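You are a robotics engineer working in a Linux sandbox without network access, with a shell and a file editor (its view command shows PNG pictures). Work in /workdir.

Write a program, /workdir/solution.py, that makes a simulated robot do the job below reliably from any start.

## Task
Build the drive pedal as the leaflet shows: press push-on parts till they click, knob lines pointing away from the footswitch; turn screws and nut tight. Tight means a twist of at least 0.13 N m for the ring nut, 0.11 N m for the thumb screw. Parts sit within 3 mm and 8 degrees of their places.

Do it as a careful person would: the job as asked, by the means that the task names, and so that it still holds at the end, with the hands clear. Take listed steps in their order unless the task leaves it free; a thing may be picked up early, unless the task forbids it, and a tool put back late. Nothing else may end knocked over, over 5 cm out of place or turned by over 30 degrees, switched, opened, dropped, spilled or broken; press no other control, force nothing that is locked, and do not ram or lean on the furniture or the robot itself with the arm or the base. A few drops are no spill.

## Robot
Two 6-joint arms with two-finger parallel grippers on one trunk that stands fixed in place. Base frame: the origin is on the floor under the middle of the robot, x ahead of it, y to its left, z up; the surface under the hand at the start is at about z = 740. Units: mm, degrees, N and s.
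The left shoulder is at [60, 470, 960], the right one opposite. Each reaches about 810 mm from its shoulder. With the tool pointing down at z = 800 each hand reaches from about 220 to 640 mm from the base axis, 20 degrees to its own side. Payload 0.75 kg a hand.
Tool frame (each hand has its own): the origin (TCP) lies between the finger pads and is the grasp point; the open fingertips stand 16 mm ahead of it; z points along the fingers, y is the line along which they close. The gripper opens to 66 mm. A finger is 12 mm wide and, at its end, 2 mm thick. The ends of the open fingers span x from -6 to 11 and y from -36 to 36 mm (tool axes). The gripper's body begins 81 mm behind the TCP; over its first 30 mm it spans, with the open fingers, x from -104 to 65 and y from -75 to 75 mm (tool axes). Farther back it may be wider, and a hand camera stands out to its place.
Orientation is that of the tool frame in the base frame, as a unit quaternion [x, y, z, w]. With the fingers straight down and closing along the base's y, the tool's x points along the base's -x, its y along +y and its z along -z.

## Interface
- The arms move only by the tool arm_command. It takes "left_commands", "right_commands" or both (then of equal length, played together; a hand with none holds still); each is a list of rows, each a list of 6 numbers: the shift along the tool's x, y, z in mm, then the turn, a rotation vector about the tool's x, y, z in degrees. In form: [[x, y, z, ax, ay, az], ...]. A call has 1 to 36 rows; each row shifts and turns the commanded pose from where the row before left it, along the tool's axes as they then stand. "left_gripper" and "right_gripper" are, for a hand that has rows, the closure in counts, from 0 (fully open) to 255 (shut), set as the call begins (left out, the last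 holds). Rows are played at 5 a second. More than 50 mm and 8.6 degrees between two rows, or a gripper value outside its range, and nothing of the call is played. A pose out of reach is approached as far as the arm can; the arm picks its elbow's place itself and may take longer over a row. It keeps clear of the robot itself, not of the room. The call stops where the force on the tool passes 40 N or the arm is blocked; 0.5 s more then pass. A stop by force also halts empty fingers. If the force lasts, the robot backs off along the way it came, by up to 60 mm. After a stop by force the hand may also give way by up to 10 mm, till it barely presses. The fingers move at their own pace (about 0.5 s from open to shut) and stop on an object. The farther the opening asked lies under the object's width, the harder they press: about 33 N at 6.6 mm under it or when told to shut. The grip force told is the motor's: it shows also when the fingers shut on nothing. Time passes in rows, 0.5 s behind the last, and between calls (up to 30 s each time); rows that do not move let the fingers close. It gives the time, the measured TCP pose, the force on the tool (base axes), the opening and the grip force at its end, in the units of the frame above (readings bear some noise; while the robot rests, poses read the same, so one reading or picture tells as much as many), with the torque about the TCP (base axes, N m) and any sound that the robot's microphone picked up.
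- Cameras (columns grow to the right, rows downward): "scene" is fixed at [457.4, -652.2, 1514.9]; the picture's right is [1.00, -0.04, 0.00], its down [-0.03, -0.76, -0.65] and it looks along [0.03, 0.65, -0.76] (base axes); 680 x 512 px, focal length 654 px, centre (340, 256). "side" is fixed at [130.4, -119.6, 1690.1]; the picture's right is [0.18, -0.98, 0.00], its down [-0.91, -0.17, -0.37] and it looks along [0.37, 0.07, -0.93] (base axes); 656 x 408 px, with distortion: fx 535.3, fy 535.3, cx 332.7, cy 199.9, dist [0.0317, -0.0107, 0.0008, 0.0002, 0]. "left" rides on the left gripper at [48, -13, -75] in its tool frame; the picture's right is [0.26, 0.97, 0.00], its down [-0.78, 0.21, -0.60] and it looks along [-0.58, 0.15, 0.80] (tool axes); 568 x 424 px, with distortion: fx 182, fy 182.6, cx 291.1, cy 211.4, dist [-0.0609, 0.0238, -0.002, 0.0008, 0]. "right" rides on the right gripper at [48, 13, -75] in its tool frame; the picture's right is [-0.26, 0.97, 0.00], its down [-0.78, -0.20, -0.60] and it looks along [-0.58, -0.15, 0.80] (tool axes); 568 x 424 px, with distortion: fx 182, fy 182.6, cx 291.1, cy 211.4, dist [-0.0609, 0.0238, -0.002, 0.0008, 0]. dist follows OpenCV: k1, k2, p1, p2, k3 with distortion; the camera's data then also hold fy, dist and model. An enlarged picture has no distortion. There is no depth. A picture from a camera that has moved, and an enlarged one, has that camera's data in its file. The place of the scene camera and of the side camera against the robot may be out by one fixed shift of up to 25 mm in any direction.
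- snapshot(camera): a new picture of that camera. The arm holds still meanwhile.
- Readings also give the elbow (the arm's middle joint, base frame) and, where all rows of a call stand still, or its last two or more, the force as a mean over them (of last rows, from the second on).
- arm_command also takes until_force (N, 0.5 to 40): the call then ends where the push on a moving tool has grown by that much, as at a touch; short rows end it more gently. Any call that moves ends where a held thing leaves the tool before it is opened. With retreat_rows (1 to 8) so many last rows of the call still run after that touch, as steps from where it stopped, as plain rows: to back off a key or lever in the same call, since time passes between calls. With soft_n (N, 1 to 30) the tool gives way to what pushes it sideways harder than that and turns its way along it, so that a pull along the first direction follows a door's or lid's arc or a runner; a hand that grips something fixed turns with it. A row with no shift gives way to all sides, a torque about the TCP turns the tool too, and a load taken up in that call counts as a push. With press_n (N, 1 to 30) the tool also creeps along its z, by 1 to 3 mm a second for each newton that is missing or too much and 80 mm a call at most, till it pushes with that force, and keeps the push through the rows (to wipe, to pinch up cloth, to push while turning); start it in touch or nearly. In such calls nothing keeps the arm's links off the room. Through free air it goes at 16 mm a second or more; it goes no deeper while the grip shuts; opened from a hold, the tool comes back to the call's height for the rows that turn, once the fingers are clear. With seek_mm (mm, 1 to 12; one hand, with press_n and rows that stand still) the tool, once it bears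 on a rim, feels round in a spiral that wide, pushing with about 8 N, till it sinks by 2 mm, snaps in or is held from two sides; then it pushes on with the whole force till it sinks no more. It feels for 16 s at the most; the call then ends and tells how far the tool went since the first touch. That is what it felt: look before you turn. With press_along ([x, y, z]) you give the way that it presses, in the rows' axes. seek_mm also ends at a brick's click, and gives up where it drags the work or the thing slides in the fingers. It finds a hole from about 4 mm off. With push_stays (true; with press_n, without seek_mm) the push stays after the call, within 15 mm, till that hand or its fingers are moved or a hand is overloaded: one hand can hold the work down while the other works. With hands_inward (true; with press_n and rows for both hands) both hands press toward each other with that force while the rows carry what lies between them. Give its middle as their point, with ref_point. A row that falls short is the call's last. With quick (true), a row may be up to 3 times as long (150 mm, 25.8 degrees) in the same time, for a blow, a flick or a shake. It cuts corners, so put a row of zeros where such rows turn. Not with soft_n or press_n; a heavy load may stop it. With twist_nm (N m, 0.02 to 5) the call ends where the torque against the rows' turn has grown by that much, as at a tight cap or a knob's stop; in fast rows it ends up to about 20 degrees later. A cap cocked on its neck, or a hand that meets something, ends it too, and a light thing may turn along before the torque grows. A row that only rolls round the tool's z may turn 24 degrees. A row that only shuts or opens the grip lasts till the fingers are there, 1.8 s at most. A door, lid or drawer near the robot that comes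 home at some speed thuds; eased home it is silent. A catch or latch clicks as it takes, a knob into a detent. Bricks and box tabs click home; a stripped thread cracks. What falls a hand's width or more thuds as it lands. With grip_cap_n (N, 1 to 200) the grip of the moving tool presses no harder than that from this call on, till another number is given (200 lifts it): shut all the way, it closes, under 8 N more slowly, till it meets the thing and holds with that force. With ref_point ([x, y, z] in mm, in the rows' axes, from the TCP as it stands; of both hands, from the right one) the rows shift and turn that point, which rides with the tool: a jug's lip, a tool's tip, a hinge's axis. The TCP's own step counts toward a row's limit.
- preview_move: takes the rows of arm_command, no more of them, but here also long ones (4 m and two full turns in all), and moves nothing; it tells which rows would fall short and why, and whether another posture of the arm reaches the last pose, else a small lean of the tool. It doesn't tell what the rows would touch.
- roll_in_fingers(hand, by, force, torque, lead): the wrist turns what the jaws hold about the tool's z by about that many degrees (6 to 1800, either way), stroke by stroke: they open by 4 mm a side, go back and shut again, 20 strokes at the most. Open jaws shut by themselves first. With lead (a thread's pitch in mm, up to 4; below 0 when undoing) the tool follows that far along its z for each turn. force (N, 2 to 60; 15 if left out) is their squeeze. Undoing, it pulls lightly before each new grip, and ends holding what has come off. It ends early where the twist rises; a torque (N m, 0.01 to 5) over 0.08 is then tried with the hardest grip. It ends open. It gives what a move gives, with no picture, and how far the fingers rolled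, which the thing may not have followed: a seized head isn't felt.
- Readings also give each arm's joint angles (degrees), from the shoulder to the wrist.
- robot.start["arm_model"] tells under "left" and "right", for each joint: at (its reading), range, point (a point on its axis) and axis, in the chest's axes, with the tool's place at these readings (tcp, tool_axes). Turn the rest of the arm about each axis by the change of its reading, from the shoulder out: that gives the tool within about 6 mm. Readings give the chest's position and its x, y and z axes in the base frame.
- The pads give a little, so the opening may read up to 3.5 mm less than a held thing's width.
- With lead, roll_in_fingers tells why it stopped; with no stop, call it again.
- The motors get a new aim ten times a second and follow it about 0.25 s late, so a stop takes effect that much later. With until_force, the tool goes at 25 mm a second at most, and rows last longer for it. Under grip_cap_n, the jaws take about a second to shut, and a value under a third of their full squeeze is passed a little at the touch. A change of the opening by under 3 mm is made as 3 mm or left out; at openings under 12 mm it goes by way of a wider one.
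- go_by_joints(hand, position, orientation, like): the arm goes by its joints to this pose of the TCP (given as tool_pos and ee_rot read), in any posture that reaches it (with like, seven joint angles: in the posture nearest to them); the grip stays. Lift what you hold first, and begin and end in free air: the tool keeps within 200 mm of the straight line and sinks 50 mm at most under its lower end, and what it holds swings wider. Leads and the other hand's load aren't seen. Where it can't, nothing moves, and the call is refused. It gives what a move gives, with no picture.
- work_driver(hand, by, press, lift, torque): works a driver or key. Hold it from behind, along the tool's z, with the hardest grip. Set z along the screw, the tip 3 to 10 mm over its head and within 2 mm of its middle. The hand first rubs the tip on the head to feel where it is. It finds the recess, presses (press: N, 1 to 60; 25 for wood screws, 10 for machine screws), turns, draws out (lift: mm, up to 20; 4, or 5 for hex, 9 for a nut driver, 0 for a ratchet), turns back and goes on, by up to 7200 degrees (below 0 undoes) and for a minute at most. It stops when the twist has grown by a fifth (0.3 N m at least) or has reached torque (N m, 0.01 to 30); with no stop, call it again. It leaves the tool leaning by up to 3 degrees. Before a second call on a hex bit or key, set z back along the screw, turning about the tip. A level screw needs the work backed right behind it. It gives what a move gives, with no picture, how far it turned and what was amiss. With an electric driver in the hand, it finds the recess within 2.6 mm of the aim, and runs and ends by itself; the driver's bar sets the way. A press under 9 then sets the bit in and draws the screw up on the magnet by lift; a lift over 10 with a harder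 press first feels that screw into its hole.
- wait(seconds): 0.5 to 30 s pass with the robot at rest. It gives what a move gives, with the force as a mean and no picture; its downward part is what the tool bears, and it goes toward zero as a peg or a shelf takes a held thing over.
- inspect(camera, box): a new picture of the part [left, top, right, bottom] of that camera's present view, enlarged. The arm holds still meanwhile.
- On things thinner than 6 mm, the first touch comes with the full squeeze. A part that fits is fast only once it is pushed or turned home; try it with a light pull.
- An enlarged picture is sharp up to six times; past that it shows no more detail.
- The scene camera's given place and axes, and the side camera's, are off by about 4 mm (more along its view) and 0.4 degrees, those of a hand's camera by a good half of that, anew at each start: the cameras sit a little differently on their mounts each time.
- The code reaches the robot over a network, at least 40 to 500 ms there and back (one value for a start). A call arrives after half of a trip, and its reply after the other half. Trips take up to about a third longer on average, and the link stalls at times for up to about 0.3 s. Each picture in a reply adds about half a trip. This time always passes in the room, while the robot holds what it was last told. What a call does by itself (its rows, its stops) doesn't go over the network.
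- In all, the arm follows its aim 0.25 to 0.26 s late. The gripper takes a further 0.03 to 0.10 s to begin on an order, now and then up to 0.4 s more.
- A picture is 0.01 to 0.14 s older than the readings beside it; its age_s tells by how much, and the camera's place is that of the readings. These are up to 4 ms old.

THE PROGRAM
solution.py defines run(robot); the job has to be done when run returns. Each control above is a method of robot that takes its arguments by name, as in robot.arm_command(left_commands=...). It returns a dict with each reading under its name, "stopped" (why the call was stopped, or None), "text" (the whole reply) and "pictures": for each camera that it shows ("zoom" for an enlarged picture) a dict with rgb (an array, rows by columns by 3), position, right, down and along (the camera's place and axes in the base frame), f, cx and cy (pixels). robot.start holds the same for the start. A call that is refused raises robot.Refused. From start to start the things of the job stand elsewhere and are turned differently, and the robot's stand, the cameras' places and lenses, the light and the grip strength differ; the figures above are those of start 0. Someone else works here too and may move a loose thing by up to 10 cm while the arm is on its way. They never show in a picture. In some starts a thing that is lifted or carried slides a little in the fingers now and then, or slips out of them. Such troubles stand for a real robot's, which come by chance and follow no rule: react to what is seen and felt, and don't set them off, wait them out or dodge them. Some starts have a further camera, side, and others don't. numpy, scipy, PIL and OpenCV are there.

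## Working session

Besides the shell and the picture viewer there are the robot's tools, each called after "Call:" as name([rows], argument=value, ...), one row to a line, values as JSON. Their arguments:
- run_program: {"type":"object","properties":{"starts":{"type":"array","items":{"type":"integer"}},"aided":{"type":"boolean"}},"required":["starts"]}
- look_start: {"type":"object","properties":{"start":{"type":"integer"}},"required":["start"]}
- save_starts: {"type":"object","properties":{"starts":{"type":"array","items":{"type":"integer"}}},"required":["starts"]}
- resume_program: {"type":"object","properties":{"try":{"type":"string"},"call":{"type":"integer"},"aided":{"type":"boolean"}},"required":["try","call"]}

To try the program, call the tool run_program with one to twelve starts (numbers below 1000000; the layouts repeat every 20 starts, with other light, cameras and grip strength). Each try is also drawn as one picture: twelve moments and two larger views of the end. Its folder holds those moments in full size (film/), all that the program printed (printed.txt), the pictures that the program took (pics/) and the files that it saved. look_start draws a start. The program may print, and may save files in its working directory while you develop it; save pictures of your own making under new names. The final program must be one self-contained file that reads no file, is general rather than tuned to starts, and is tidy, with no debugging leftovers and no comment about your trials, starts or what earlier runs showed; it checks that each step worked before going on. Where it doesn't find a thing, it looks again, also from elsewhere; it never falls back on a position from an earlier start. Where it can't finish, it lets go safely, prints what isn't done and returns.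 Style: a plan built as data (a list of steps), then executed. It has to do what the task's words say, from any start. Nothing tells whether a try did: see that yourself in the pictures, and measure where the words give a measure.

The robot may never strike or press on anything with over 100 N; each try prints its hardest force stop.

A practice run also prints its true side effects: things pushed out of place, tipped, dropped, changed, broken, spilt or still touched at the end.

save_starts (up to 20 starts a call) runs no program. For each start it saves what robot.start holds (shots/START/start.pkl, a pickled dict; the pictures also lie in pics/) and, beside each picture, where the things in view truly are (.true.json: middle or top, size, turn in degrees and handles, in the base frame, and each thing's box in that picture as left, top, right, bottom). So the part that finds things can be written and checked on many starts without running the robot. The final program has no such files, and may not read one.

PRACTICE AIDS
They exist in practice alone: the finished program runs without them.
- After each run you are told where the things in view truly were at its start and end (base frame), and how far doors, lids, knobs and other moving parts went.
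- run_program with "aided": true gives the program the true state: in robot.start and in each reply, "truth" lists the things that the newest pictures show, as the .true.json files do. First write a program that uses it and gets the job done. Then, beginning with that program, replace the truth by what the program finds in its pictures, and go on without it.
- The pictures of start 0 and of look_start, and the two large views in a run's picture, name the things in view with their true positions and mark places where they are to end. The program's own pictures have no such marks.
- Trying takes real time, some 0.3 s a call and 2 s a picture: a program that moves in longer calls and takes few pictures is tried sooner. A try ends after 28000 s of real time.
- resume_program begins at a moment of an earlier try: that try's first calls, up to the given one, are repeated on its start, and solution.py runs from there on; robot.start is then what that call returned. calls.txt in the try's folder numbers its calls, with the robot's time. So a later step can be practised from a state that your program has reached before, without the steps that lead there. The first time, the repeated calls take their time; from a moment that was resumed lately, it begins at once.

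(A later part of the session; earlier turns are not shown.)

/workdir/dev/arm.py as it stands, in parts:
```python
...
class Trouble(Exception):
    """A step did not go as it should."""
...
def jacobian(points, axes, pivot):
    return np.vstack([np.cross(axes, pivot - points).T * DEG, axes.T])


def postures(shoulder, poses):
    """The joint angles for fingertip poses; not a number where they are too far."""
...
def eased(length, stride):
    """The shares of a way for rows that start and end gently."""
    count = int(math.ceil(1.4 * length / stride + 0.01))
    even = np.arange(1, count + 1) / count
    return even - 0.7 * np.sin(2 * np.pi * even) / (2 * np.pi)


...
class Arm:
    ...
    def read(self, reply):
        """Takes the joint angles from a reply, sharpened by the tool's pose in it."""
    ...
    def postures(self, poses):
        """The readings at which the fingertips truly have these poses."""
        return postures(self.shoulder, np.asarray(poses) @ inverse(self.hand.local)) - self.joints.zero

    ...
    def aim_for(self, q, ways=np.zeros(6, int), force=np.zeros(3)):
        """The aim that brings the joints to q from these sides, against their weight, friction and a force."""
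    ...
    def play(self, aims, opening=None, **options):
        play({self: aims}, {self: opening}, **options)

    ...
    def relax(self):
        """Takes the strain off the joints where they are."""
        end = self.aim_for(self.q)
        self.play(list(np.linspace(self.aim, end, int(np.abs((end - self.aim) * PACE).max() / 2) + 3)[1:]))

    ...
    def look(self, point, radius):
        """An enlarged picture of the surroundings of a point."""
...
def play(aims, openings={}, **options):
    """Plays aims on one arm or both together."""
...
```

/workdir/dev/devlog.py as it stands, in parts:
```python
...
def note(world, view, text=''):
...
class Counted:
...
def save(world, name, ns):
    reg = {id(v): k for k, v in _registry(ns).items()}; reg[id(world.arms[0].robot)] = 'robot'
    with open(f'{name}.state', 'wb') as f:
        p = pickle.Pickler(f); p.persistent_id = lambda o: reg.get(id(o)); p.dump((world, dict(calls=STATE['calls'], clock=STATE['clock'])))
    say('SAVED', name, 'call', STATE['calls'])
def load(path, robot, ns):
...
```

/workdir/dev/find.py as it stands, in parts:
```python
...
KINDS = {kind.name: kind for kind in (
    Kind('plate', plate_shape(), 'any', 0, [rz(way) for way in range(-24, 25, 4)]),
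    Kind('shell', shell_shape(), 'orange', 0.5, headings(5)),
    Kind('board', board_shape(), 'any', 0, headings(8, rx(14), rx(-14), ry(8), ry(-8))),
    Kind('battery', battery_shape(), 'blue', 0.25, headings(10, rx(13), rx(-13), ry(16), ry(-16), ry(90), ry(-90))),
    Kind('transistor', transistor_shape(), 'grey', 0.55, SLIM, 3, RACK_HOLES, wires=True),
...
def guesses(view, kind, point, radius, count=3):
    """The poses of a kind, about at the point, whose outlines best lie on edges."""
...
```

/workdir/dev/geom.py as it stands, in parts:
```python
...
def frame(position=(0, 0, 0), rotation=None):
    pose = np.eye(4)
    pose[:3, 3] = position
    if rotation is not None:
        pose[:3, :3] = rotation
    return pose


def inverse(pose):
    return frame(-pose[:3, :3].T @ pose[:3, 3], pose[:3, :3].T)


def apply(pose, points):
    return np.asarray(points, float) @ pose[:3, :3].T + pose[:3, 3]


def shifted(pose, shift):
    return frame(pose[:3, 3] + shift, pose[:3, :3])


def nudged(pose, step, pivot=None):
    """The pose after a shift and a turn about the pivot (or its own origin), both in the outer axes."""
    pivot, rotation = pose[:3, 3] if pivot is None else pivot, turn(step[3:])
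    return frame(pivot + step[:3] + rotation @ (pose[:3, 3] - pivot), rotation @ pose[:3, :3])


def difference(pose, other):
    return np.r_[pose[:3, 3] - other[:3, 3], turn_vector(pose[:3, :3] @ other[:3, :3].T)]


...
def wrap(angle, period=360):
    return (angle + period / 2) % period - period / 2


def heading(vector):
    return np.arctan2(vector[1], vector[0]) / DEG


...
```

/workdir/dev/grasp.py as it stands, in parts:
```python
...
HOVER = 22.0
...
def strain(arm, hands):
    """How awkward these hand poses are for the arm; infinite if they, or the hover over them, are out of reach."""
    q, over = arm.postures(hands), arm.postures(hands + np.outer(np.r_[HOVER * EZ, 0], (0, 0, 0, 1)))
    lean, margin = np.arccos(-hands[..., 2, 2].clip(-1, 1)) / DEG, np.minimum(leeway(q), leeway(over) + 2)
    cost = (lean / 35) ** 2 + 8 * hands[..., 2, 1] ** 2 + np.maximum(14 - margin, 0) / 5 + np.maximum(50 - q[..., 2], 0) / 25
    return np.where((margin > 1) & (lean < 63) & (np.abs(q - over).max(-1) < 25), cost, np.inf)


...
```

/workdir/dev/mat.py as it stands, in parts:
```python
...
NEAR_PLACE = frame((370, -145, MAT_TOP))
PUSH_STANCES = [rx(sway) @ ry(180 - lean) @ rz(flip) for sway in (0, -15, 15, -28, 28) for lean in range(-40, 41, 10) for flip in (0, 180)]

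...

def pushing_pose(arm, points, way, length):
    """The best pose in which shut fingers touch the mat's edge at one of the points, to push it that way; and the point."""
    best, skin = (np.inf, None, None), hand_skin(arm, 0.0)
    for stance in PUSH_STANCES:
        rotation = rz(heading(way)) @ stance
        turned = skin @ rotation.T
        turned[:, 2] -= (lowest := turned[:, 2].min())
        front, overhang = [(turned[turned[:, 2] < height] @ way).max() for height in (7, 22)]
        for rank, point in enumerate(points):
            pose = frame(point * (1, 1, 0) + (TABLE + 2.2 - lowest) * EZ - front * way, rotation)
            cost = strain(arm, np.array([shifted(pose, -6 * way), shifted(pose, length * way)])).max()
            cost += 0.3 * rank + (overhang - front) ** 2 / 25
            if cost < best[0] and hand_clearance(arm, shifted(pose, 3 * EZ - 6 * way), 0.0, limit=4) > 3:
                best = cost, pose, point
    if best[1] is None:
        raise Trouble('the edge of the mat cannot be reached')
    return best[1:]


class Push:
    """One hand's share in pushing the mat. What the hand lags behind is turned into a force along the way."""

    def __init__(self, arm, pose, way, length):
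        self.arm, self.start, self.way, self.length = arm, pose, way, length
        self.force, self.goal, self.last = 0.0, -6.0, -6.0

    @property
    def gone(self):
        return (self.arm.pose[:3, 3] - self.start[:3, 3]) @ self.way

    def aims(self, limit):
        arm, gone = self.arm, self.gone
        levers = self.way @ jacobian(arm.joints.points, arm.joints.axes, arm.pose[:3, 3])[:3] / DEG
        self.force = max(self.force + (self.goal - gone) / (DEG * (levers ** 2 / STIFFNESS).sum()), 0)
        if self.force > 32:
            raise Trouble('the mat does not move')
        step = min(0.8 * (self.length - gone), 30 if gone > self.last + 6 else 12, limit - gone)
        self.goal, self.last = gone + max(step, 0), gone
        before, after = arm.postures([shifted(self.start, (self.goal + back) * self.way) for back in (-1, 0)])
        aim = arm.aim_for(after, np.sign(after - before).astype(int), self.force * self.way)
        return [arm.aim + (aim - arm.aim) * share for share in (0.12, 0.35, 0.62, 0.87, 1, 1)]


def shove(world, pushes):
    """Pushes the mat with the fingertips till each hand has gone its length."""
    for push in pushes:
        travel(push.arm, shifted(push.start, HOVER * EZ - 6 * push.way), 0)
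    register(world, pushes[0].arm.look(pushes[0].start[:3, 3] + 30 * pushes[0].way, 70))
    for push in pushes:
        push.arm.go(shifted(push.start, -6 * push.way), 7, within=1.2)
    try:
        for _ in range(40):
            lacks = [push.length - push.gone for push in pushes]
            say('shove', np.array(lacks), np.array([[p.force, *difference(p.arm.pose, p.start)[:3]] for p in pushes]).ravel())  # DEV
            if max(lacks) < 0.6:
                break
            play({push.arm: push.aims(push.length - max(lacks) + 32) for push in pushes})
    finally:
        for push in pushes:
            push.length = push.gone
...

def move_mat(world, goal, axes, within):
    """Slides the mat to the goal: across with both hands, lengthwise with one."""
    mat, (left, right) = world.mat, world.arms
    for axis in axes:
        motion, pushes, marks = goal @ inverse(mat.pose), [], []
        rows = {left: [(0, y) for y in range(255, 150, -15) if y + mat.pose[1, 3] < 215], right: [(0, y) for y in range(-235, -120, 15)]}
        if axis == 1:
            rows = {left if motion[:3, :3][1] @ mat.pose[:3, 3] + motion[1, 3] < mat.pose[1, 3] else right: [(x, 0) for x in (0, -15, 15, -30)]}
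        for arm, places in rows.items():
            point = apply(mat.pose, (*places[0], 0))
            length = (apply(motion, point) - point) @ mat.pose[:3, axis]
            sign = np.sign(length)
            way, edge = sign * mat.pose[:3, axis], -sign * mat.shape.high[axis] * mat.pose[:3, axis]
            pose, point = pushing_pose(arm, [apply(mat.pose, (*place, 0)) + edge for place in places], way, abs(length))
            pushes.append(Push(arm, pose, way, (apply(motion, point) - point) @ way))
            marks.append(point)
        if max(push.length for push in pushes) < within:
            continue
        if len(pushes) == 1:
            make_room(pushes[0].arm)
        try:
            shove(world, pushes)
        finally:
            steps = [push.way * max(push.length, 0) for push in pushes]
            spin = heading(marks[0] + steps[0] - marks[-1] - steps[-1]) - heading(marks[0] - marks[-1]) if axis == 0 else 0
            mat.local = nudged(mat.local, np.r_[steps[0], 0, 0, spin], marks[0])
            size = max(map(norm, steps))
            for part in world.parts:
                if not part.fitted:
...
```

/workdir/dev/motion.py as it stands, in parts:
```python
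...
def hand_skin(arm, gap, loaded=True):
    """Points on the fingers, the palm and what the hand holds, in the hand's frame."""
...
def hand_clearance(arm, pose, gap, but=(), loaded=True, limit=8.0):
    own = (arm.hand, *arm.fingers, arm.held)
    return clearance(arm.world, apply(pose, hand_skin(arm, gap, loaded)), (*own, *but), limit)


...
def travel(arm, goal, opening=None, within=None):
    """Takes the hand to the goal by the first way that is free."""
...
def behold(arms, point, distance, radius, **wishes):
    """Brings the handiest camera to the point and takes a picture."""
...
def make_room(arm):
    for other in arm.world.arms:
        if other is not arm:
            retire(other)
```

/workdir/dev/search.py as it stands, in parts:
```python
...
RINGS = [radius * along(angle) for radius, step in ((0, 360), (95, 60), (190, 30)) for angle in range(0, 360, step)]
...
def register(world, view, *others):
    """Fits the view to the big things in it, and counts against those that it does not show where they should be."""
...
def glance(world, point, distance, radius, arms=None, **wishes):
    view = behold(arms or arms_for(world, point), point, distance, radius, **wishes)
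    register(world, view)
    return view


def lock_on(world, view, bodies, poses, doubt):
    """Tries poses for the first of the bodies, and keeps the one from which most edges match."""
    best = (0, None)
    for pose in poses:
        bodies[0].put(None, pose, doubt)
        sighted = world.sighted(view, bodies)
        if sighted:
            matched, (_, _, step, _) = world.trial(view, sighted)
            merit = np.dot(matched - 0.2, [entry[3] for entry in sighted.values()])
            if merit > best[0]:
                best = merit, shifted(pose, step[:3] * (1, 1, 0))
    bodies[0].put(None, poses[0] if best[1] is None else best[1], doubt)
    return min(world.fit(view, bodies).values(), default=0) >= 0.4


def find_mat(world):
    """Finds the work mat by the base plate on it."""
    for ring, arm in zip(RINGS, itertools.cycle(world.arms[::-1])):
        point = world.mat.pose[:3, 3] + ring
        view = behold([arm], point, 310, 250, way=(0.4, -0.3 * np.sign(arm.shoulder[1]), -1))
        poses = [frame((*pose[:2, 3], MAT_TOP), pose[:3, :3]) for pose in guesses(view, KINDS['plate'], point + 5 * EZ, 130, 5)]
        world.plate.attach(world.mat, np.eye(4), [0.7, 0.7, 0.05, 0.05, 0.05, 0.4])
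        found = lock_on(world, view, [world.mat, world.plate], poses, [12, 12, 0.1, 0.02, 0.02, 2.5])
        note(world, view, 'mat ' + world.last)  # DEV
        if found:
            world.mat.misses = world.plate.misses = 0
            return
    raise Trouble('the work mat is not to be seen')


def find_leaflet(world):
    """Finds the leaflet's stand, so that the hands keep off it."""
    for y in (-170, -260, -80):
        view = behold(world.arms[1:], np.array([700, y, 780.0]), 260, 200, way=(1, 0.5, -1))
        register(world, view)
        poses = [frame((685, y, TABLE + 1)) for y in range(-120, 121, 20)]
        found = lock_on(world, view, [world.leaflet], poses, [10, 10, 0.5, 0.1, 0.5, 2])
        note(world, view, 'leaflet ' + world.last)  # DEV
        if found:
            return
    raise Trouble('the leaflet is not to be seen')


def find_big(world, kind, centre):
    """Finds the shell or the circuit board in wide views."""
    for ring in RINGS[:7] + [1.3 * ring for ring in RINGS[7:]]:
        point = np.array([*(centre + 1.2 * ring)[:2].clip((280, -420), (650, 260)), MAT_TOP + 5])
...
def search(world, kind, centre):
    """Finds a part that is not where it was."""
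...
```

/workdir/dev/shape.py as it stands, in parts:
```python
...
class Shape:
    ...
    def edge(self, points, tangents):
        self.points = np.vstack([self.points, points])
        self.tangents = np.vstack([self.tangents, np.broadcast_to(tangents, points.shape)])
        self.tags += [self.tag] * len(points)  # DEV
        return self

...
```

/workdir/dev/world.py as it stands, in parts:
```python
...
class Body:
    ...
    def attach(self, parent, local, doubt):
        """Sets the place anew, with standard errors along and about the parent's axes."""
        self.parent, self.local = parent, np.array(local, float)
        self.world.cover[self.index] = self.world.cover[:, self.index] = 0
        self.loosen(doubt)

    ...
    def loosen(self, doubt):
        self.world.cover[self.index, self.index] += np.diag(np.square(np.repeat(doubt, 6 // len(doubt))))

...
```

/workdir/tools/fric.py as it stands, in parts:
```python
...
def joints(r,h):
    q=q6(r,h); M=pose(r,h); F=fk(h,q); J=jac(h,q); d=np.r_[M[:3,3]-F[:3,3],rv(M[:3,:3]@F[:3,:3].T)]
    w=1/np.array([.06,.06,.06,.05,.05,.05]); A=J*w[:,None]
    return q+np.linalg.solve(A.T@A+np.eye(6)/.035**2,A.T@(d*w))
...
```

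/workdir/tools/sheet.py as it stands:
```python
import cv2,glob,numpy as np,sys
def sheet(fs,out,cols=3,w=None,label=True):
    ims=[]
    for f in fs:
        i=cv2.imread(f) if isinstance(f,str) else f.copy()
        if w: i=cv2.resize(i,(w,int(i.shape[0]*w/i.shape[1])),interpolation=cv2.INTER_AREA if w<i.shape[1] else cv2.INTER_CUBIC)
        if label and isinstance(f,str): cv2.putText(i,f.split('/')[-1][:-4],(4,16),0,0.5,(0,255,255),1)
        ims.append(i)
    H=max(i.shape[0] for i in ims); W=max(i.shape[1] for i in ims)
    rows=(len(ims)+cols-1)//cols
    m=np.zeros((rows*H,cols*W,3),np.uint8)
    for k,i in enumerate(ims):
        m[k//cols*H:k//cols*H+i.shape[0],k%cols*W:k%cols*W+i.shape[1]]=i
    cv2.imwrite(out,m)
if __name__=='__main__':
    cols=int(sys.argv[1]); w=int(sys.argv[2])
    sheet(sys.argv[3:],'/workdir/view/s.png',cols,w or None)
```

```bash
cd /workdir; python - <<'E'
p='dev/mat.py'; s=open(p).read()
a=s.index('def pushing_pose'); b=s.index('def move_mat')
s=s[:a]+'''class Push:
    """One hand's share in pushing the mat by its edge. What the hand lags behind is turned into force."""

    def __init__(self, arm, points, way, motion):
        self.arm, self.way, self.point = arm, way, None
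        self.force, self.lift, self.goal, self.last = 0.0, 0.0, -6.0, -6.0
        least, skin = np.inf, hand_skin(arm, 0.0)
        for rotation in rz(heading(way)) @ PUSH_STANCES:
            turned = skin @ rotation.T
            lowest = turned[:, 2].min()
            front, overhang = [(turned[turned[:, 2] < lowest + height] @ way).max() for height in (7, 22)]
            for rank, point in enumerate(points):
                pose = frame(point * (1, 1, 0) + (TABLE + 2 - lowest) * EZ - front * way, rotation)
                length, slope = (apply(motion, point) - point) @ way, (overhang - front) / 15
                cost = strain(arm, np.array([shifted(pose, -6 * way), shifted(pose, length * way)])).max() + 0.3 * rank + 9 * slope ** 2
                if cost < least and hand_clearance(arm, shifted(pose, 3 * EZ - 6 * way), 0.0, limit=4) > 3:
                    least, self.start, self.point, self.length, self.slope = cost, pose, point, length, slope
        if self.point is None:
            raise Trouble('the edge of the mat cannot be reached')

    @property
    def gone(self):
        return (self.arm.pose[:3, 3] - self.start[:3, 3]) @ self.way

    def aims(self, limit):
        """The aims for the next stretch. The force goes square to the finger's sloping side, so that it does not climb."""
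        arm, gone, rise = self.arm, self.gone, self.arm.pose[2, 3] - self.start[2, 3]
        levers = jacobian(arm.joints.points, arm.joints.axes, arm.pose[:3, 3])[:3] / DEG
        give, square = DEG * (levers / STIFFNESS) @ levers.T, self.way - self.slope * EZ
        self.force = max(self.force + (self.goal - gone) / max(self.way @ give @ square, 1.0), 0)
        self.lift = np.clip(self.lift - 0.5 * rise / give[2, 2], -5, 5)
        if self.force > 28 or rise > 7:
            raise Trouble('the mat does not move as it is pushed')
        step = min(0.8 * (self.length - gone), 28 if gone > max(self.last, 0) + 3 else 7, limit - gone)
        self.goal, self.last = gone + max(step, 0), gone
        before, after = arm.postures([shifted(self.start, (self.goal + back) * self.way) for back in (-1, 0)])
        aim = arm.aim_for(after, np.sign(after - before).astype(int), self.force * square + self.lift * EZ)
        return [arm.aim + (aim - arm.aim) * share for share in (0.15, 0.45, 0.8, 1, 1)]


def shove(world, pushes):
    """Pushes the mat with shut fingers till each hand has gone its length."""
    for push in pushes:
        travel(push.arm, shifted(push.start, HOVER * EZ - 6 * push.way), 0)
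        register(world, push.arm.look(push.point + 30 * push.way, 70))
    for push in pushes:
        push.arm.go(shifted(push.start, -6 * push.way), 7, within=1.2)
    try:
        for _ in range(40):
            lacks = [push.length - push.gone for push in pushes]
            say('shove', np.array(lacks), np.array([[p.force, p.lift, *difference(p.arm.pose, p.start)[:3]] for p in pushes]).ravel())  # DEV
            if max(lacks) < 0.6:
                break
            play({push.arm: push.aims(push.length - max(lacks) + 30) for push in pushes})
    finally:
        ends = [push.point + push.way * max(push.gone, 0) for push in pushes]
        spin = heading(ends[0] - ends[-1]) - heading(pushes[0].point - pushes[-1].point)
        world.mat.local = nudged(world.mat.local, np.r_[ends[0] - pushes[0].point, 0, 0, spin], pushes[0].point)
        for push in pushes:
            push.arm.relax()
            push.arm.go(shifted(push.arm.pose, 6 * EZ - 5 * push.way), 6)
            push.arm.go(shifted(push.arm.pose, HOVER * EZ), 10, opening=FULL_OPENING)


'''+'''def move_mat(world, goal, axes, within):
    """Slides the mat to the goal, axis by axis: across with both hands, lengthwise with one."""
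    mat, (left, right) = world.mat, world.arms
    for axis in axes:
        motion, pushes = goal @ inverse(mat.pose), []
        edges = {left: [(0, y, 0) for y in range(255, 150, -15) if y + mat.pose[1, 3] < 215], right: [(0, y, 0) for y in range(-235, -120, 15)]}
        if axis == 1:
            edges = {left if difference(goal, mat.pose) [:3] @ mat.pose[:3, 1] < 0 else right: [(x, 0, 0) for x in (0, -15, 15, -30)]}
        lengths = {arm: (apply(goal, places[0]) - apply(mat.pose, places[0])) @ mat.pose[:3, axis] for arm, places in edges.items()}
        if max(map(abs, lengths.values())) < within:
            continue
        for arm, places in edges.items():
            way = np.sign(lengths[arm]) * mat.pose[:3, axis]
            pushes.append(Push(arm, apply(mat.pose, places) - mat.shape.high[axis] * way, way, motion))
        if len(pushes) == 1:
            make_room(pushes[0].arm)
        mat.misses = 9
        shove(world, pushes)
        measure_mat(world)
        say('mat', difference(mat.pose, goal))  # DEV
'''
s=s.replace("difference(goal, mat.pose) [:3]","difference(goal, mat.pose)[:3]")
s=s.replace("PUSH_STANCES = [rx(sway) @ ry(180 - lean) @ rz(flip) for sway in (0, -15, 15, -28, 28) for lean in range(-40, 41, 10) for flip in (0, 180)]",
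"PUSH_STANCES = np.array([rx(sway) @ ry(180 - lean) @ rz(flip) for sway in (0, -15, 15, -28, 28)\n                         for lean in range(-40, 41, 5) for flip in (0, 180)])")
open(p,'w').write(s)

p='dev/search.py'; s=open(p).read()
a=s.index('def find_mat'); b=s.index('def find_leaflet')
s=s[:a]+'''def find_mat(world):
    """Finds the work mat by the base plate on it, or by the shell once that covers the plate."""
    fitted = [part for part in world.parts if part.fitted and part.big]
    kind, expected = KINDS['shell' if any(part.name == 'shell' for part in fitted) else 'plate'], world.mat.pose
    for ring, arm in zip(RINGS, itertools.cycle(world.arms[::-1])):
        point = expected[:3, 3] + ring
        view = behold([arm], point, 310, 250, way=(0.4, -0.3 * np.sign(arm.shoulder[1]), -1))
        poses = [frame((*pose[:2, 3], MAT_TOP), rz(wrap(heading(pose[:3, 0]), 180)))
                 for pose in guesses(view, kind, point + (12 if kind.name == 'shell' else 5) * EZ, 130, 5)]
        world.plate.attach(world.mat, np.eye(4), [0.7, 0.7, 0.05, 0.05, 0.05, 0.4])
        found = lock_on(world, view, [world.mat, world.plate, *fitted], [expected, *poses], [12, 12, 0.1, 0.02, 0.02, 2.5])
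        note(world, view, 'mat ' + world.last)  # DEV
        if found:
            world.mat.misses = world.plate.misses = 0
            return
    raise Trouble('the work mat is not to be seen')


def measure_mat(world):
    """Finds the mat, and looks at it with both hands."""
    for part in world.parts:
        if not part.fitted:
            part.loosen([1.5, 0.5])
    find_mat(world)
    for arm in world.arms[::-1]:
        side = np.sign(arm.shoulder[1])
        for y, distance, radius, way in ((20, 310, 260, (0.1, -0.5 * side, -1)), (80, 240, 190, (0.6, 0.1 * side, -1))):
            glance(world, apply(world.mat.pose, (0, side * y, 0)), distance, radius, [arm], way=way)


'''+s[b:]
s=s.replace('''    find_mat(world)
    for arm in world.arms[::-1]:
        side = np.sign(arm.shoulder[1])
        for y, distance, radius, way in ((20, 310, 260, (0.1, -0.5 * side, -1)), (80, 240, 190, (0.6, 0.1 * side, -1))):
            glance(world, apply(world.mat.pose, (0, side * y, 0)), distance, radius, [arm], way=way)
    for name, y''','''    measure_mat(world)
    world.home = world.mat.pose
    for name, y''')
s=s.replace("    return min(world.fit(view, bodies).values(), default=0) >= 0.4","    shares = world.fit(view, bodies)\n    return bodies[0] in shares and sorted(shares.values())[-2:][0] >= 0.4")
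open(p,'w').write(s)
E
cat > solution.py <<'E'
import sys; sys.path.insert(0,'/workdir/dev')
import mat as M, devlog
from mat import *
def run(robot):
    w=devlog.load('/workdir/runs/023_start0/parked.state',devlog.Counted(robot),vars(M))
    move_mat(w,NEAR_PLACE,(0,1),8)
    devlog.save(w,'near',vars(M))
E
tail -3 runs/023_start0/calls.txt
```

```text
251 705.5 s arm_command
252 709.1 s arm_command
253 709.4 s inspect
```

Call:
resume_program(try="023_start0", call=213)

```text
start 0: the program crashed; ended at 656 s after 18 calls; force stops 0; side effects: none; picture: runs/024_start0/film.png
truly, at the start (base frame, mm): block battery middle [395.0, 115.0, 753.0], turned -48.0 degrees; circuit board middle [530.0, 126.0, 781.0], turned -90.0 degrees; pedal shell middle [530.0, 40.0, 766.0], turned -90.0 degrees; nylon washer middle [545.0, -150.0, 758.0], turned -90.0 degrees; transistor middle [543.0, -234.0, 753.0], turned -134.0 degrees; transistor middle [674.0, -281.0, 745.0], turned -11.0 degrees; transistor middle [559.0, -126.0, 753.0], turned 75.0 degrees; blue capacitor middle [533.0, -165.0, 754.0], turned -156.0 degrees; yellow capacitor middle [615.0, -282.0, 766.0], turned -90.0 degrees; red lamp middle [585.0, -308.0, 753.0], turned 54.0 degrees; ring nut middle [545.0, -205.0, 761.0], turned -90.0 degrees; footswitch cap middle [402.0, -141.0, 751.0], turned 76.0 degrees; pointer knob middle [509.0, -202.0, 757.0], turned -177.0 degrees; pointer knob middle [424.0, -260.0, 757.0], turned 173.0 degrees; pointer knob middle [465.0, -331.0, 757.0], turned -53.0 degrees; thumb screw middle [587.0, -228.0, 757.0], turned 124.0 degrees
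truly, at the end (base frame, mm): block battery middle [440.0, -192.0, 757.0], turned 60.0 degrees; circuit board middle [528.0, 126.0, 781.0], turned -90.0 degrees; pedal shell middle [528.0, 40.0, 766.0], turned -90.0 degrees; nylon washer middle [542.0, -150.0, 758.0], turned -90.0 degrees; transistor middle [539.0, -234.0, 754.0], turned -135.0 degrees; transistor middle [674.0, -281.0, 745.0], turned -11.0 degrees; transistor middle [555.0, -126.0, 754.0], turned 74.0 degrees; blue capacitor middle [529.0, -165.0, 754.0], turned -157.0 degrees; yellow capacitor middle [611.0, -283.0, 766.0], turned -90.0 degrees; red lamp middle [581.0, -308.0, 753.0], turned 54.0 degrees; ring nut middle [541.0, -205.0, 761.0], turned -90.0 degrees; footswitch cap middle [478.0, -256.0, 755.0], turned -59.0 degrees; pointer knob middle [505.0, -202.0, 757.0], turned -177.0 degrees; pointer knob middle [420.0, -260.0, 757.0], turned 173.0 degrees; pointer knob middle [461.0, -331.0, 757.0], turned -53.0 degrees; thumb screw middle [583.0, -228.0, 757.0], turned 125.0 degrees
Traceback (most recent call last):
  File "solution.py", line 6, in run
    move_mat(w,NEAR_PLACE,(0,1),8)
    ~~~~~~~~^^^^^^^^^^^^^^^^^^^^^^
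  File "/workdir/dev/mat.py", line 131, in move_mat
    shove(world, pushes)
    ~~~~~^^^^^^^^^^^^^^^
  File "/workdir/dev/mat.py", line 103, in shove
    play({push.arm: push.aims(push.length - max(lacks) + 30) for push in pushes})
                    ~~~~~~~~~^^^^^^^^^^^^^^^^^^^^^^^^^^^^^^^
  File "/workdir/dev/mat.py", line 82, in aims
    raise Trouble('the mat does not move as it is pushed')
arm.Trouble: the mat does not move as it is pushed
```

```bash
cd /workdir; cat runs/024_start0/log.txt | cut -c1-190; python tools/sheet.py 2 560 runs/024_start0/v0001.jpg runs/024_start0/v0002.jpg
```

```text
[c215 t619 r109] v1 l mat:0.46/0.2 chi 0
[c218 t629 r118] v2 r mat:0.65/0.2 chi 3
[c222 t639 r124] shove [166.13 165.24] [ 0.    0.    5.29 -0.04 -0.05  0.    0.    6.81  0.03 -0.52]
[c223 t641 r127] shove [159.59 158.75] [ 0.    0.01 -1.26 -0.62  1.59  0.27  0.13  0.31 -0.35  1.47]
[c224 t643 r135] shove [155.58 156.2 ] [ 0.12 -0.32 -5.26  1.17  5.97  0.44 -0.24 -2.24 -1.25  3.26]
[c225 t644 r146] shove [129.81 153.09] [  0.9   -1.58 -31.03  -0.13   8.39   1.95  -1.07  -5.35  -1.61   4.55]
```

View /workdir/view/s.png

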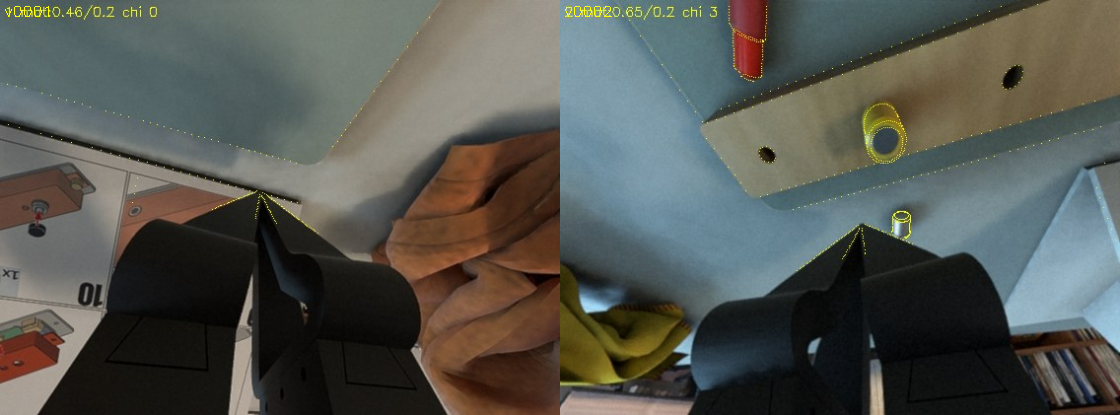

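```bash
cd /workdir; python - <<'E'
p='dev/mat.py'; s=open(p).read()
a=s.index('    def aims(self, limit):'); b=s.index('def shove')
s=s[:a]+'''    def aims(self, limit):
        """The aims for the next stretch. The fingertips stay lightly on the table, so that they do not climb the edge."""
        arm, gone = self.arm, self.gone
        self.force = max(self.force + np.clip(0.5 * (self.goal - gone), -2, 2), 0)
        if self.force > 25 or arm.pose[2, 3] > self.start[2, 3] + 6:
            raise Trouble('the mat does not move as it is pushed')
        lack = min(self.length, limit) - gone
        sliding = gone > max(self.last, 2) + 1
        self.force += 0 if sliding else np.clip(lack / 2, 0, 1.0)
        self.goal, self.last = gone + np.clip(0.75 * lack, 0, min(3 * (gone - self.last), 40) if sliding else 1), gone
        before, after = arm.postures([shifted(self.start, (self.goal + back) * self.way) for back in (-1, 0)])
        aim = arm.aim_for(after, np.sign(after - before).astype(int), self.force * (self.way - self.slope * EZ) - 2.5 * EZ)
        return [arm.aim + (aim - arm.aim) * share for share in eased(max(self.goal - gone, 10), 10)] + [aim]


'''+s[b:]
s=s.replace("self.force, self.lift, self.goal, self.last = 0.0, 0.0, -6.0, -6.0","self.force, self.goal, self.last = 0.0, -2.0, -2.0")
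s=s.replace("[p.force, p.lift, ","[p.force, ")
s=s.replace("        push.arm.go(shifted(push.start, -6 * push.way), 7, within=1.2)\n","        push.arm.go(shifted(push.start, -6 * push.way), 7, within=1.2)\n        push.arm.go(shifted(push.start, -2 * push.way))\n")
s=s.replace("push.length - max(lacks) + 30","push.length - max(lacks) + 45")
s=s.replace("for _ in range(40):\n            lacks","for _ in range(60):\n            lacks")
open(p,'w').write(s)
E
```

```text
(no output)
```

Call:
resume_program(try="023_start0", call=213)

```text
start 0: the program crashed; ended at 665 s after 24 calls; force stops 0; side effects: none; picture: runs/025_start0/film.png
truly, at the start (base frame, mm): block battery middle [395.0, 115.0, 753.0], turned -48.0 degrees; circuit board middle [530.0, 126.0, 781.0], turned -90.0 degrees; pedal shell middle [530.0, 40.0, 766.0], turned -90.0 degrees; nylon washer middle [545.0, -150.0, 758.0], turned -90.0 degrees; transistor middle [543.0, -234.0, 753.0], turned -134.0 degrees; transistor middle [674.0, -281.0, 745.0], turned -11.0 degrees; transistor middle [559.0, -126.0, 753.0], turned 75.0 degrees; blue capacitor middle [533.0, -165.0, 754.0], turned -156.0 degrees; yellow capacitor middle [615.0, -282.0, 766.0], turned -90.0 degrees; red lamp middle [585.0, -308.0, 753.0], turned 54.0 degrees; ring nut middle [545.0, -205.0, 761.0], turned -90.0 degrees; footswitch cap middle [402.0, -141.0, 751.0], turned 76.0 degrees; pointer knob middle [509.0, -202.0, 757.0], turned -177.0 degrees; pointer knob middle [424.0, -260.0, 757.0], turned 173.0 degrees; pointer knob middle [465.0, -331.0, 757.0], turned -53.0 degrees; thumb screw middle [587.0, -228.0, 757.0], turned 124.0 degrees
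truly, at the end (base frame, mm): block battery middle [411.0, -195.0, 757.0], turned 62.0 degrees; circuit board middle [492.0, 125.0, 781.0], turned -89.0 degrees; pedal shell middle [493.0, 39.0, 766.0], turned -89.0 degrees; nylon washer middle [511.0, -151.0, 758.0], turned -89.0 degrees; transistor middle [512.0, -234.0, 754.0], turned -134.0 degrees; transistor middle [674.0, -281.0, 745.0], turned -11.0 degrees; transistor middle [524.0, -126.0, 754.0], turned 75.0 degrees; blue capacitor middle [500.0, -166.0, 754.0], turned 24.0 degrees; yellow capacitor middle [583.0, -281.0, 766.0], turned -89.0 degrees; red lamp middle [556.0, -307.0, 753.0], turned 55.0 degrees; ring nut middle [512.0, -206.0, 761.0], turned -89.0 degrees; footswitch cap middle [451.0, -258.0, 755.0], turned -57.0 degrees; pointer knob middle [476.0, -204.0, 757.0], turned -176.0 degrees; pointer knob middle [393.0, -264.0, 757.0], turned 175.0 degrees; pointer knob middle [436.0, -334.0, 757.0], turned -51.0 degrees; thumb screw middle [555.0, -227.0, 757.0], turned 127.0 degrees
Traceback (most recent call last):
  File "solution.py", line 6, in run
    move_mat(w,NEAR_PLACE,(0,1),8)
    ~~~~~~~~^^^^^^^^^^^^^^^^^^^^^^
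  File "/workdir/dev/mat.py", line 131, in move_mat
    shove(world, pushes)
    ~~~~~^^^^^^^^^^^^^^^
  File "/workdir/dev/mat.py", line 103, in shove
    play({push.arm: push.aims(push.length - max(lacks) + 45) for push in pushes})
                    ~~~~~~~~~^^^^^^^^^^^^^^^^^^^^^^^^^^^^^^^
  File "/workdir/dev/mat.py", line 79, in aims
    raise Trouble('the mat does not move as it is pushed')
arm.Trouble: the mat does not move as it is pushed
```

```bash
cd /workdir; cat runs/025_start0/log.txt | cut -c1-190
```

```text
[c215 t619 r11] v1 l mat:0.45/0.3 chi 1
[c218 t629 r20] v2 r mat:0.64/0.2 chi 3
[c225 t644 r32] shove [162.92 161.44] [ 0.    2.08 -0.13  3.3   0.    2.99 -2.16  0.21]
[c226 t646 r34] shove [159.36 159.26] [ 1.04 -1.49 -1.12  2.18  1.5   0.82 -0.17 -0.28]
[c227 t647 r42] shove [158.28 157.14] [ 1.   -2.56 -0.92  2.73  1.91 -1.3  -0.29  0.5 ]
[c228 t648 r51] shove [156.37 155.63] [ 1.96 -4.47 -0.72  3.25  2.35 -2.8  -0.15  1.1 ]
[c229 t650 r59] shove [152.32 153.34] [ 1.51 -8.52  0.09  4.49  3.1  -5.09  0.38  1.4 ]
[c230 t651 r70] shove [141.51 146.23] [  2.35 -19.32   1.41   5.81   2.45 -12.2    1.3    3.21]
[c231 t653 r84] shove [113.76 124.84] [  3.03 -47.08   1.5    7.28   2.33 -33.59   1.4    4.11]
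```

```bash
cd /workdir; python - <<'E'
p='dev/mat.py'; s=open(p).read()
a=s.index('    def aims(self, limit):'); b=s.index('def shove')
s=s[:a]+'''    def aims(self, limit):
        """The aims for the next stretch. The fingertips stay lightly on the table, so that they do not climb the edge."""
        arm, gone, height = self.arm, self.gone, self.arm.pose[2, 3] - self.start[2, 3] + 1
        self.force = max(self.force + np.clip(0.5 * (self.goal - gone), -2, 2), 0)
        self.down = np.clip(self.down + np.clip(0.6 * height, -0.3, 2), 3, 11)
        if self.force > 25 or height > 7.5:
            raise Trouble('the mat does not move as it is pushed')
        lack = (min(self.length, limit) - gone) * (height < 3.5)
        sliding = gone > max(self.last, 2) + 1
        self.force += 0 if sliding else np.clip(lack / 2, 0, 1.2)
        self.goal, self.last = gone + np.clip(0.75 * lack, 0, min(3 * (gone - self.last), 35) if sliding else 1), gone
        before, after = arm.postures([shifted(self.start, (self.goal + back) * self.way) for back in (-1, 0)])
        aim = arm.aim_for(after, np.sign(after - before).astype(int), self.force * (self.way - self.slope * EZ) - self.down * EZ)
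        return [arm.aim + (aim - arm.aim) * share for share in eased(max(self.goal - gone, 10), 10)] + [aim]


'''+s[b:]
s=s.replace("self.force, self.goal, self.last = 0.0, -2.0, -2.0","self.force, self.down, self.goal, self.last = 0.0, 3.5, -6.0, -6.0")
s=s.replace("        push.arm.go(shifted(push.start, -2 * push.way))\n","")
s=s.replace("[p.force, ","[p.force, p.down, ")
open(p,'w').write(s)
E
```

```text
(no output)
```

Call:
resume_program(try="023_start0", call=213)

```text
start 0: the program crashed; ended at 798 s after 103 calls; force stops 1, the hardest at 40 N; side effects: none; picture: runs/026_start0/film.png
truly, at the start (base frame, mm): block battery middle [395.0, 115.0, 753.0], turned -48.0 degrees; circuit board middle [530.0, 126.0, 781.0], turned -90.0 degrees; pedal shell middle [530.0, 40.0, 766.0], turned -90.0 degrees; nylon washer middle [545.0, -150.0, 758.0], turned -90.0 degrees; transistor middle [543.0, -234.0, 753.0], turned -134.0 degrees; transistor middle [674.0, -281.0, 745.0], turned -11.0 degrees; transistor middle [559.0, -126.0, 753.0], turned 75.0 degrees; blue capacitor middle [533.0, -165.0, 754.0], turned -156.0 degrees; yellow capacitor middle [615.0, -282.0, 766.0], turned -90.0 degrees; red lamp middle [585.0, -308.0, 753.0], turned 54.0 degrees; ring nut middle [545.0, -205.0, 761.0], turned -90.0 degrees; footswitch cap middle [402.0, -141.0, 751.0], turned 76.0 degrees; pointer knob middle [509.0, -202.0, 757.0], turned -177.0 degrees; pointer knob middle [424.0, -260.0, 757.0], turned 173.0 degrees; pointer knob middle [465.0, -331.0, 757.0], turned -53.0 degrees; thumb screw middle [587.0, -228.0, 757.0], turned 124.0 degrees
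truly, at the end (base frame, mm): block battery middle [360.0, -176.0, 757.0], turned 56.0 degrees; circuit board middle [476.0, 134.0, 781.0], turned -95.0 degrees; pedal shell middle [467.0, 48.0, 766.0], turned -95.0 degrees; nylon washer middle [464.0, -142.0, 758.0], turned -97.0 degrees; transistor middle [456.0, -225.0, 754.0], turned 40.0 degrees; transistor middle [674.0, -281.0, 745.0], turned -11.0 degrees; transistor middle [481.0, -118.0, 754.0], turned 69.0 degrees; blue capacitor middle [453.0, -156.0, 754.0], turned 18.0 degrees; yellow capacitor middle [521.0, -280.0, 766.0], turned -95.0 degrees; red lamp middle [492.0, -303.0, 753.0], turned 49.0 degrees; ring nut middle [459.0, -197.0, 761.0], turned -95.0 degrees; footswitch cap middle [393.0, -243.0, 755.0], turned -63.0 degrees; pointer knob middle [424.0, -191.0, 757.0], turned 178.0 degrees; pointer knob middle [334.0, -242.0, 757.0], turned 168.0 degrees; pointer knob middle [369.0, -316.0, 757.0], turned -58.0 degrees; thumb screw middle [499.0, -223.0, 757.0], turned 121.0 degrees
Traceback (most recent call last):
  File "solution.py", line 6, in run
    move_mat(w,NEAR_PLACE,(0,1),8)
    ~~~~~~~~^^^^^^^^^^^^^^^^^^^^^^
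  File "/workdir/dev/mat.py", line 131, in move_mat
    shove(world, pushes)
    ~~~~~^^^^^^^^^^^^^^^
  File "/workdir/dev/mat.py", line 103, in shove
    play({push.arm: push.aims(push.length - max(lacks) + 45) for push in pushes})
    ~~~~^^^^^^^^^^^^^^^^^^^^^^^^^^^^^^^^^^^^^^^^^^^^^^^^^^^^^^^^^^^^^^^^^^^^^^^^^
  File "/workdir/dev/arm.py", line 262, in play
    raise Trouble(f"the arm was stopped ({reply['stopped']})")
arm.Trouble: the arm was stopped (stopped in row 3 (left hand): the force on the tool passed its limit at 40 N (the readings are from after the stop); the commanded pose is now the measured one)
```

```bash
cd /workdir; cat runs/026_start0/log.txt | cut -c1-190
```

```text
[c215 t619 r10] v1 l mat:0.43/0.3 chi 1
[c218 t629 r19] v2 r mat:0.64/0.6 chi 10
[c223 t640 r28] shove [166.24 163.68] [ 0.    3.5   5.4   0.4  -0.48  0.    3.5   5.24 -0.37 -0.01]
[c224 t641 r31] shove [161.71 161.2 ] [ 1.2   3.81  0.86  0.18 -0.31  1.2   4.09  2.76 -0.43 -0.23]
[c225 t643 r39] shove [159.11 158.76] [ 1.2   4.22 -1.72  0.91  0.33  1.66  4.55  0.32  0.11 -0.23]
[c226 t644 r50] shove [155.52 157.26] [ 1.6   5.02 -5.31  1.26  1.55  2.14  5.02 -1.18 -0.02  0.46]
[c227 t646 r59] shove [144.58 152.94] [  0.31   6.55 -16.25   3.3    2.17   3.09   5.9   -5.49   1.6    1.07]
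[c228 t647 r71] shove [118.73 138.22] [  0.23   8.46 -42.09   4.48   3.21   1.43   7.14 -20.2    2.39   1.55]
[c229 t649 r86] shove [114.96 107.07] [  1.04  10.46 -45.86   3.89   3.35   0.55   8.67 -51.36   1.19   1.55]
[c230 t651 r98] shove [113.21  79.81] [  0.    11.   -47.62   3.36   3.34   1.85  10.2  -78.62   1.35   1.89]
[c231 t653 r106] shove [112.26  71.28] [  0.    11.   -48.56   2.93   3.67   2.13  11.   -87.15   1.43   2.15]
[c232 t654 r115] shove [111.74  68.2 ] [  0.    11.   -49.09   2.85   3.58   2.22  11.   -90.23   1.21   2.83]
[c233 t656 r122] shove [111.53  67.89] [  0.    11.   -49.3    2.83   3.56   2.18  11.   -90.54   1.22   2.83]
[c234 t657 r129] shove [111.46  67.7 ] [  0.    11.   -49.37   2.9    3.59   2.03  11.   -90.73   1.19   2.83]
[c235 t658 r137] shove [111.25  67.66] [  0.    11.   -49.57   2.91   3.59   1.93  11.   -90.77   1.27   2.55]
[c236 t660 r143] shove [110.99  67.46] [  0.    11.   -49.83   2.69   3.57   1.91  11.   -90.97   1.27   2.57]
[c237 t661 r151] shove [110.76  67.11] [  0.    11.   -50.07   2.71   3.59   1.81  11.   -91.32   1.27   2.56]
[c238 t662 r156] shove [110.54  66.57] [  0.    11.   -50.29   2.71   3.56   1.64  11.   -91.86   1.29   2.63]
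[c239 t664 r164] shove [110.41  66.34] [  0.    11.   -50.42   2.62   3.57   1.37  11.   -92.09   1.28   2.66]
[c240 t665 r170] shove [110.21  66.04] [  0.    11.   -50.62   2.73   3.56   1.26  11.   -92.39   1.23   2.66]
[c241 t667 r177] shove [110.07  66.  ] [  0.    11.   -50.76   2.7    3.49   1.11  11.   -92.43   1.24   2.76]
[c242 t668 r185] shove [109.95  65.8 ] [  0.    11.   -50.88   2.72   3.59   1.09  11.   -92.63   1.27   2.76]
[c243 t669 r192] shove [109.82  65.59] [  0.    11.   -51.01   2.66   3.57   0.98  11.   -92.83   1.28   2.78]
[c244 t671 r199] shove [109.58  65.41] [  0.    11.   -51.25   2.67   3.59   0.88  11.   -93.02   1.19   2.77]
[c245 t672 r207] shove [109.49  65.16] [  0.    11.   -51.34   2.71   3.59   0.79  11.   -93.27   1.18   2.77]
[c246 t674 r214] shove [109.28  65.  ] [  0.    11.   -51.55   2.72   3.58   0.67  11.   -93.43   1.1    2.74]
[c247 t675 r220] shove [108.93  64.88] [  0.    11.   -51.9    2.6    3.66   0.58  11.   -93.55   1.09   2.74]
[c248 t676 r226] shove [108.84  64.77] [  0.    11.   -51.99   2.6    3.6    0.52  11.   -93.66   1.37   2.87]
[c249 t678 r231] shove [108.63  64.71] [  0.    11.   -52.2    2.6    3.59   0.47  11.   -93.72   1.37   2.86]
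[c250 t679 r235] shove [108.56  64.53] [  0.    11.   -52.27   2.59   3.67   0.44  11.   -93.9    1.37   2.86]
[c251 t680 r240] shove [108.36  64.43] [  0.    11.   -52.47   2.69   3.66   0.35  11.   -94.     1.36   2.84]
[c252 t682 r245] shove [108.25  64.32] [  0.    11.   -52.57   2.79   3.68   0.3   11.   -94.11   1.37   2.87]
[c253 t683 r250] shove [108.04  64.09] [  0.    11.   -52.78   2.8    3.68   0.24  11.   -94.34   1.38   2.76]
[c254 t685 r255] shove [107.93  63.97] [  0.    11.   -52.9    2.78   3.65   0.13  11.   -94.46   1.37   2.77]
[c255 t686 r260] shove [107.81  63.79] [  0.    11.   -53.02   2.79   3.74   0.07  11.   -94.64   1.37   2.76]
[c256 t688 r265] shove [107.6   63.77] [  0.    11.   -53.22   2.78   3.76   0.    11.   -94.66   1.37   2.76]
[c257 t689 r270] shove [107.52  63.7 ] [  0.    11.   -53.31   2.78   3.76   0.    11.   -94.73   1.42   2.75]
[c258 t690 r275]   new keys {'right_mean force': '[15.86, 6.7, -0.68]', 'left_mean force': '[9.19, -3.54, 1.1]'}
[c258 t690 r275] shove [107.39  63.4 ] [  0.    11.   -53.43   2.79   3.76   0.    11.   -95.03   1.32   2.67]
[c259 t692 r280] shove [107.31  63.31] [  0.    11.   -53.52   2.79   3.76   0.    11.   -95.12   1.32   2.66]
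[c260 t693 r285] shove [107.13  63.19] [  0.    11.   -53.7    2.88   3.65   0.    11.   -95.24   1.31   2.76]
[c261 t695 r290] shove [107.04  63.12] [  0.    11.   -53.78   2.97   3.64   0.    11.   -95.31   1.32   2.74]
[c262 t696 r295] shove [106.9   63.02] [  0.    11.   -53.92   2.99   3.67   0.    11.   -95.41   1.26   2.78]
[c263 t697 r301] shove [106.81  62.95] [  0.    11.   -54.01   2.98   3.66   0.    11.   -95.48   1.26   2.76]
[c264 t699 r306] shove [106.73  63.05] [  0.    11.   -54.1    2.98   3.66   0.    11.   -95.38   1.26   2.86]
[c265 t700 r311] shove [106.6   62.92] [  0.    11.   -54.23   2.99   3.66   0.05  11.   -95.5    1.25   2.86]
[c266 t702 r316] shove [106.5   62.83] [  0.    11.   -54.32   2.9    3.56   0.    11.   -95.6    1.25   2.86]
[c267 t703 r320] shove [106.42  62.74] [  0.    11.   -54.41   2.9    3.56   0.    11.   -95.69   1.26   2.85]
[c268 t704 r325] shove [106.42  62.74] [  0.    11.   -54.41   2.9    3.56   0.    11.   -95.69   1.26   2.85]
[c269 t706 r331] shove [106.32  62.65] [  0.    11.   -54.5    2.75   3.55   0.    11.   -95.78   1.26   2.85]
[c270 t707 r336] shove [106.24  62.53] [  0.    11.   -54.59   2.75   3.55   0.    11.   -95.9    1.25   2.85]
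[c271 t708 r341] shove [106.11  62.51] [  0.    11.   -54.71   2.76   3.55   0.    11.   -95.91   1.15   2.88]
[c272 t710 r347] shove [106.05  62.33] [  0.    11.   -54.77   2.81   3.57   0.    11.   -96.1    1.25   2.78]
[c273 t711 r352] shove [105.97  62.24] [  0.    11.   -54.86   2.81   3.56   0.    11.   -96.19   1.25   2.78]
[c274 t713 r357] shove [105.87  62.11] [  0.    11.   -54.95   2.81   3.46   0.    11.   -96.32   1.29   2.77]
[c275 t714 r362] shove [105.79  62.13] [  0.    11.   -55.04   2.81   3.45   0.    11.   -96.3    1.29   2.75]
[c276 t716 r367] shove [105.77  62.01] [  0.    11.   -55.06   2.79   3.46   0.01  11.   -96.42   1.28   2.75]
[c277 t717 r372] shove [105.68  61.92] [  0.    11.   -55.14   2.79   3.45   0.    11.   -96.51   1.29   2.75]
[c278 t718 r378] shove [105.68  61.91] [  0.    11.   -55.14   2.79   3.45   0.    11.   -96.52   1.29   2.66]
[c279 t720 r383] shove [105.59  61.82] [  0.    11.   -55.23   2.78   3.45   0.    11.   -96.61   1.29   2.65]
[c280 t721 r389] shove [105.51  61.89] [  0.    11.   -55.32   2.78   3.44   0.    11.   -96.54   1.19   2.67]
[c281 t723 r395] shove [105.49  61.89] [  0.    11.   -55.34   2.7    3.46   0.04  11.   -96.54   1.19   2.67]
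[c282 t724 r401] shove [105.36  61.8 ] [  0.    11.   -55.46   2.71   3.46   0.04  11.   -96.63   1.19   2.67]
[c292 t747 r447] v3 r mat mat:0.79/0.3 plate:0.63/3.5 chi 4
[c294 t751 r451] v4 r mat:0.69/1.1 plate:0.68/1.1 shell:0.78/1.5 chi 16
[c296 t758 r457] v5 r mat:0.77/0.7 plate:0.64/0.8 shell:0.79/0.8 board:0.53/1.2 chi 8
[c299 t768 r466] v6 l mat:0.83/1.1 plate:0.74/1.3 shell:0.74/1.0 board:0.59/1.8 chi 21
[c301 t772 r469] v7 l mat:0.84/0.2 plate:0.65/0.5 shell:0.77/0.3 board:0.60/0.6 chi 9
[c301 t772 r469] mat [85.04 95.85 -0.12  0.01  0.   -5.34]
[c303 t776 r474] v8 l mat:0.94/0.1 board:0.78/0.1 chi 0
[c304 t780 r476] shove [110.45] [ 0.    3.5   0.22  5.88 -0.69]
[c305 t781 r477] shove [107.37] [ 1.2   3.69 -1.62  2.96 -0.79]
[c306 t782 r478] shove [107.33] [ 1.36  3.81 -1.44  2.9  -0.88]
[c307 t784 r480] shove [107.05] [ 3.04  3.88 -1.58  2.64 -0.84]
[c308 t785 r485] shove [105.] [ 4.6   3.97 -1.93  0.61 -1.07]
[c309 t787 r491] shove [104.89] [ 5.27  3.93 -1.91  0.5  -1.07]
[c310 t788 r497] shove [104.85] [ 6.92  3.89 -1.87  0.45 -0.97]
[c311 t789 r502] shove [104.77] [ 8.6   3.91 -1.85  0.37 -1.06]
[c312 t791 r508] shove [104.68] [10.26  3.88 -1.84  0.28 -1.05]
[c313 t792 r515]   ! arm_command stopped in row 3 (left hand): the force on the tool passed its limit at 40 N (the readings are from after the stop); the commanded pose is now the measured o
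[c313 t792 r515]   new keys {'stopped in row 3 (left hand)': 'the force on the tool passed its limit at 40 N (the readings are from after the ', 'stops so far': '1, the hardest at 40 N'}
```

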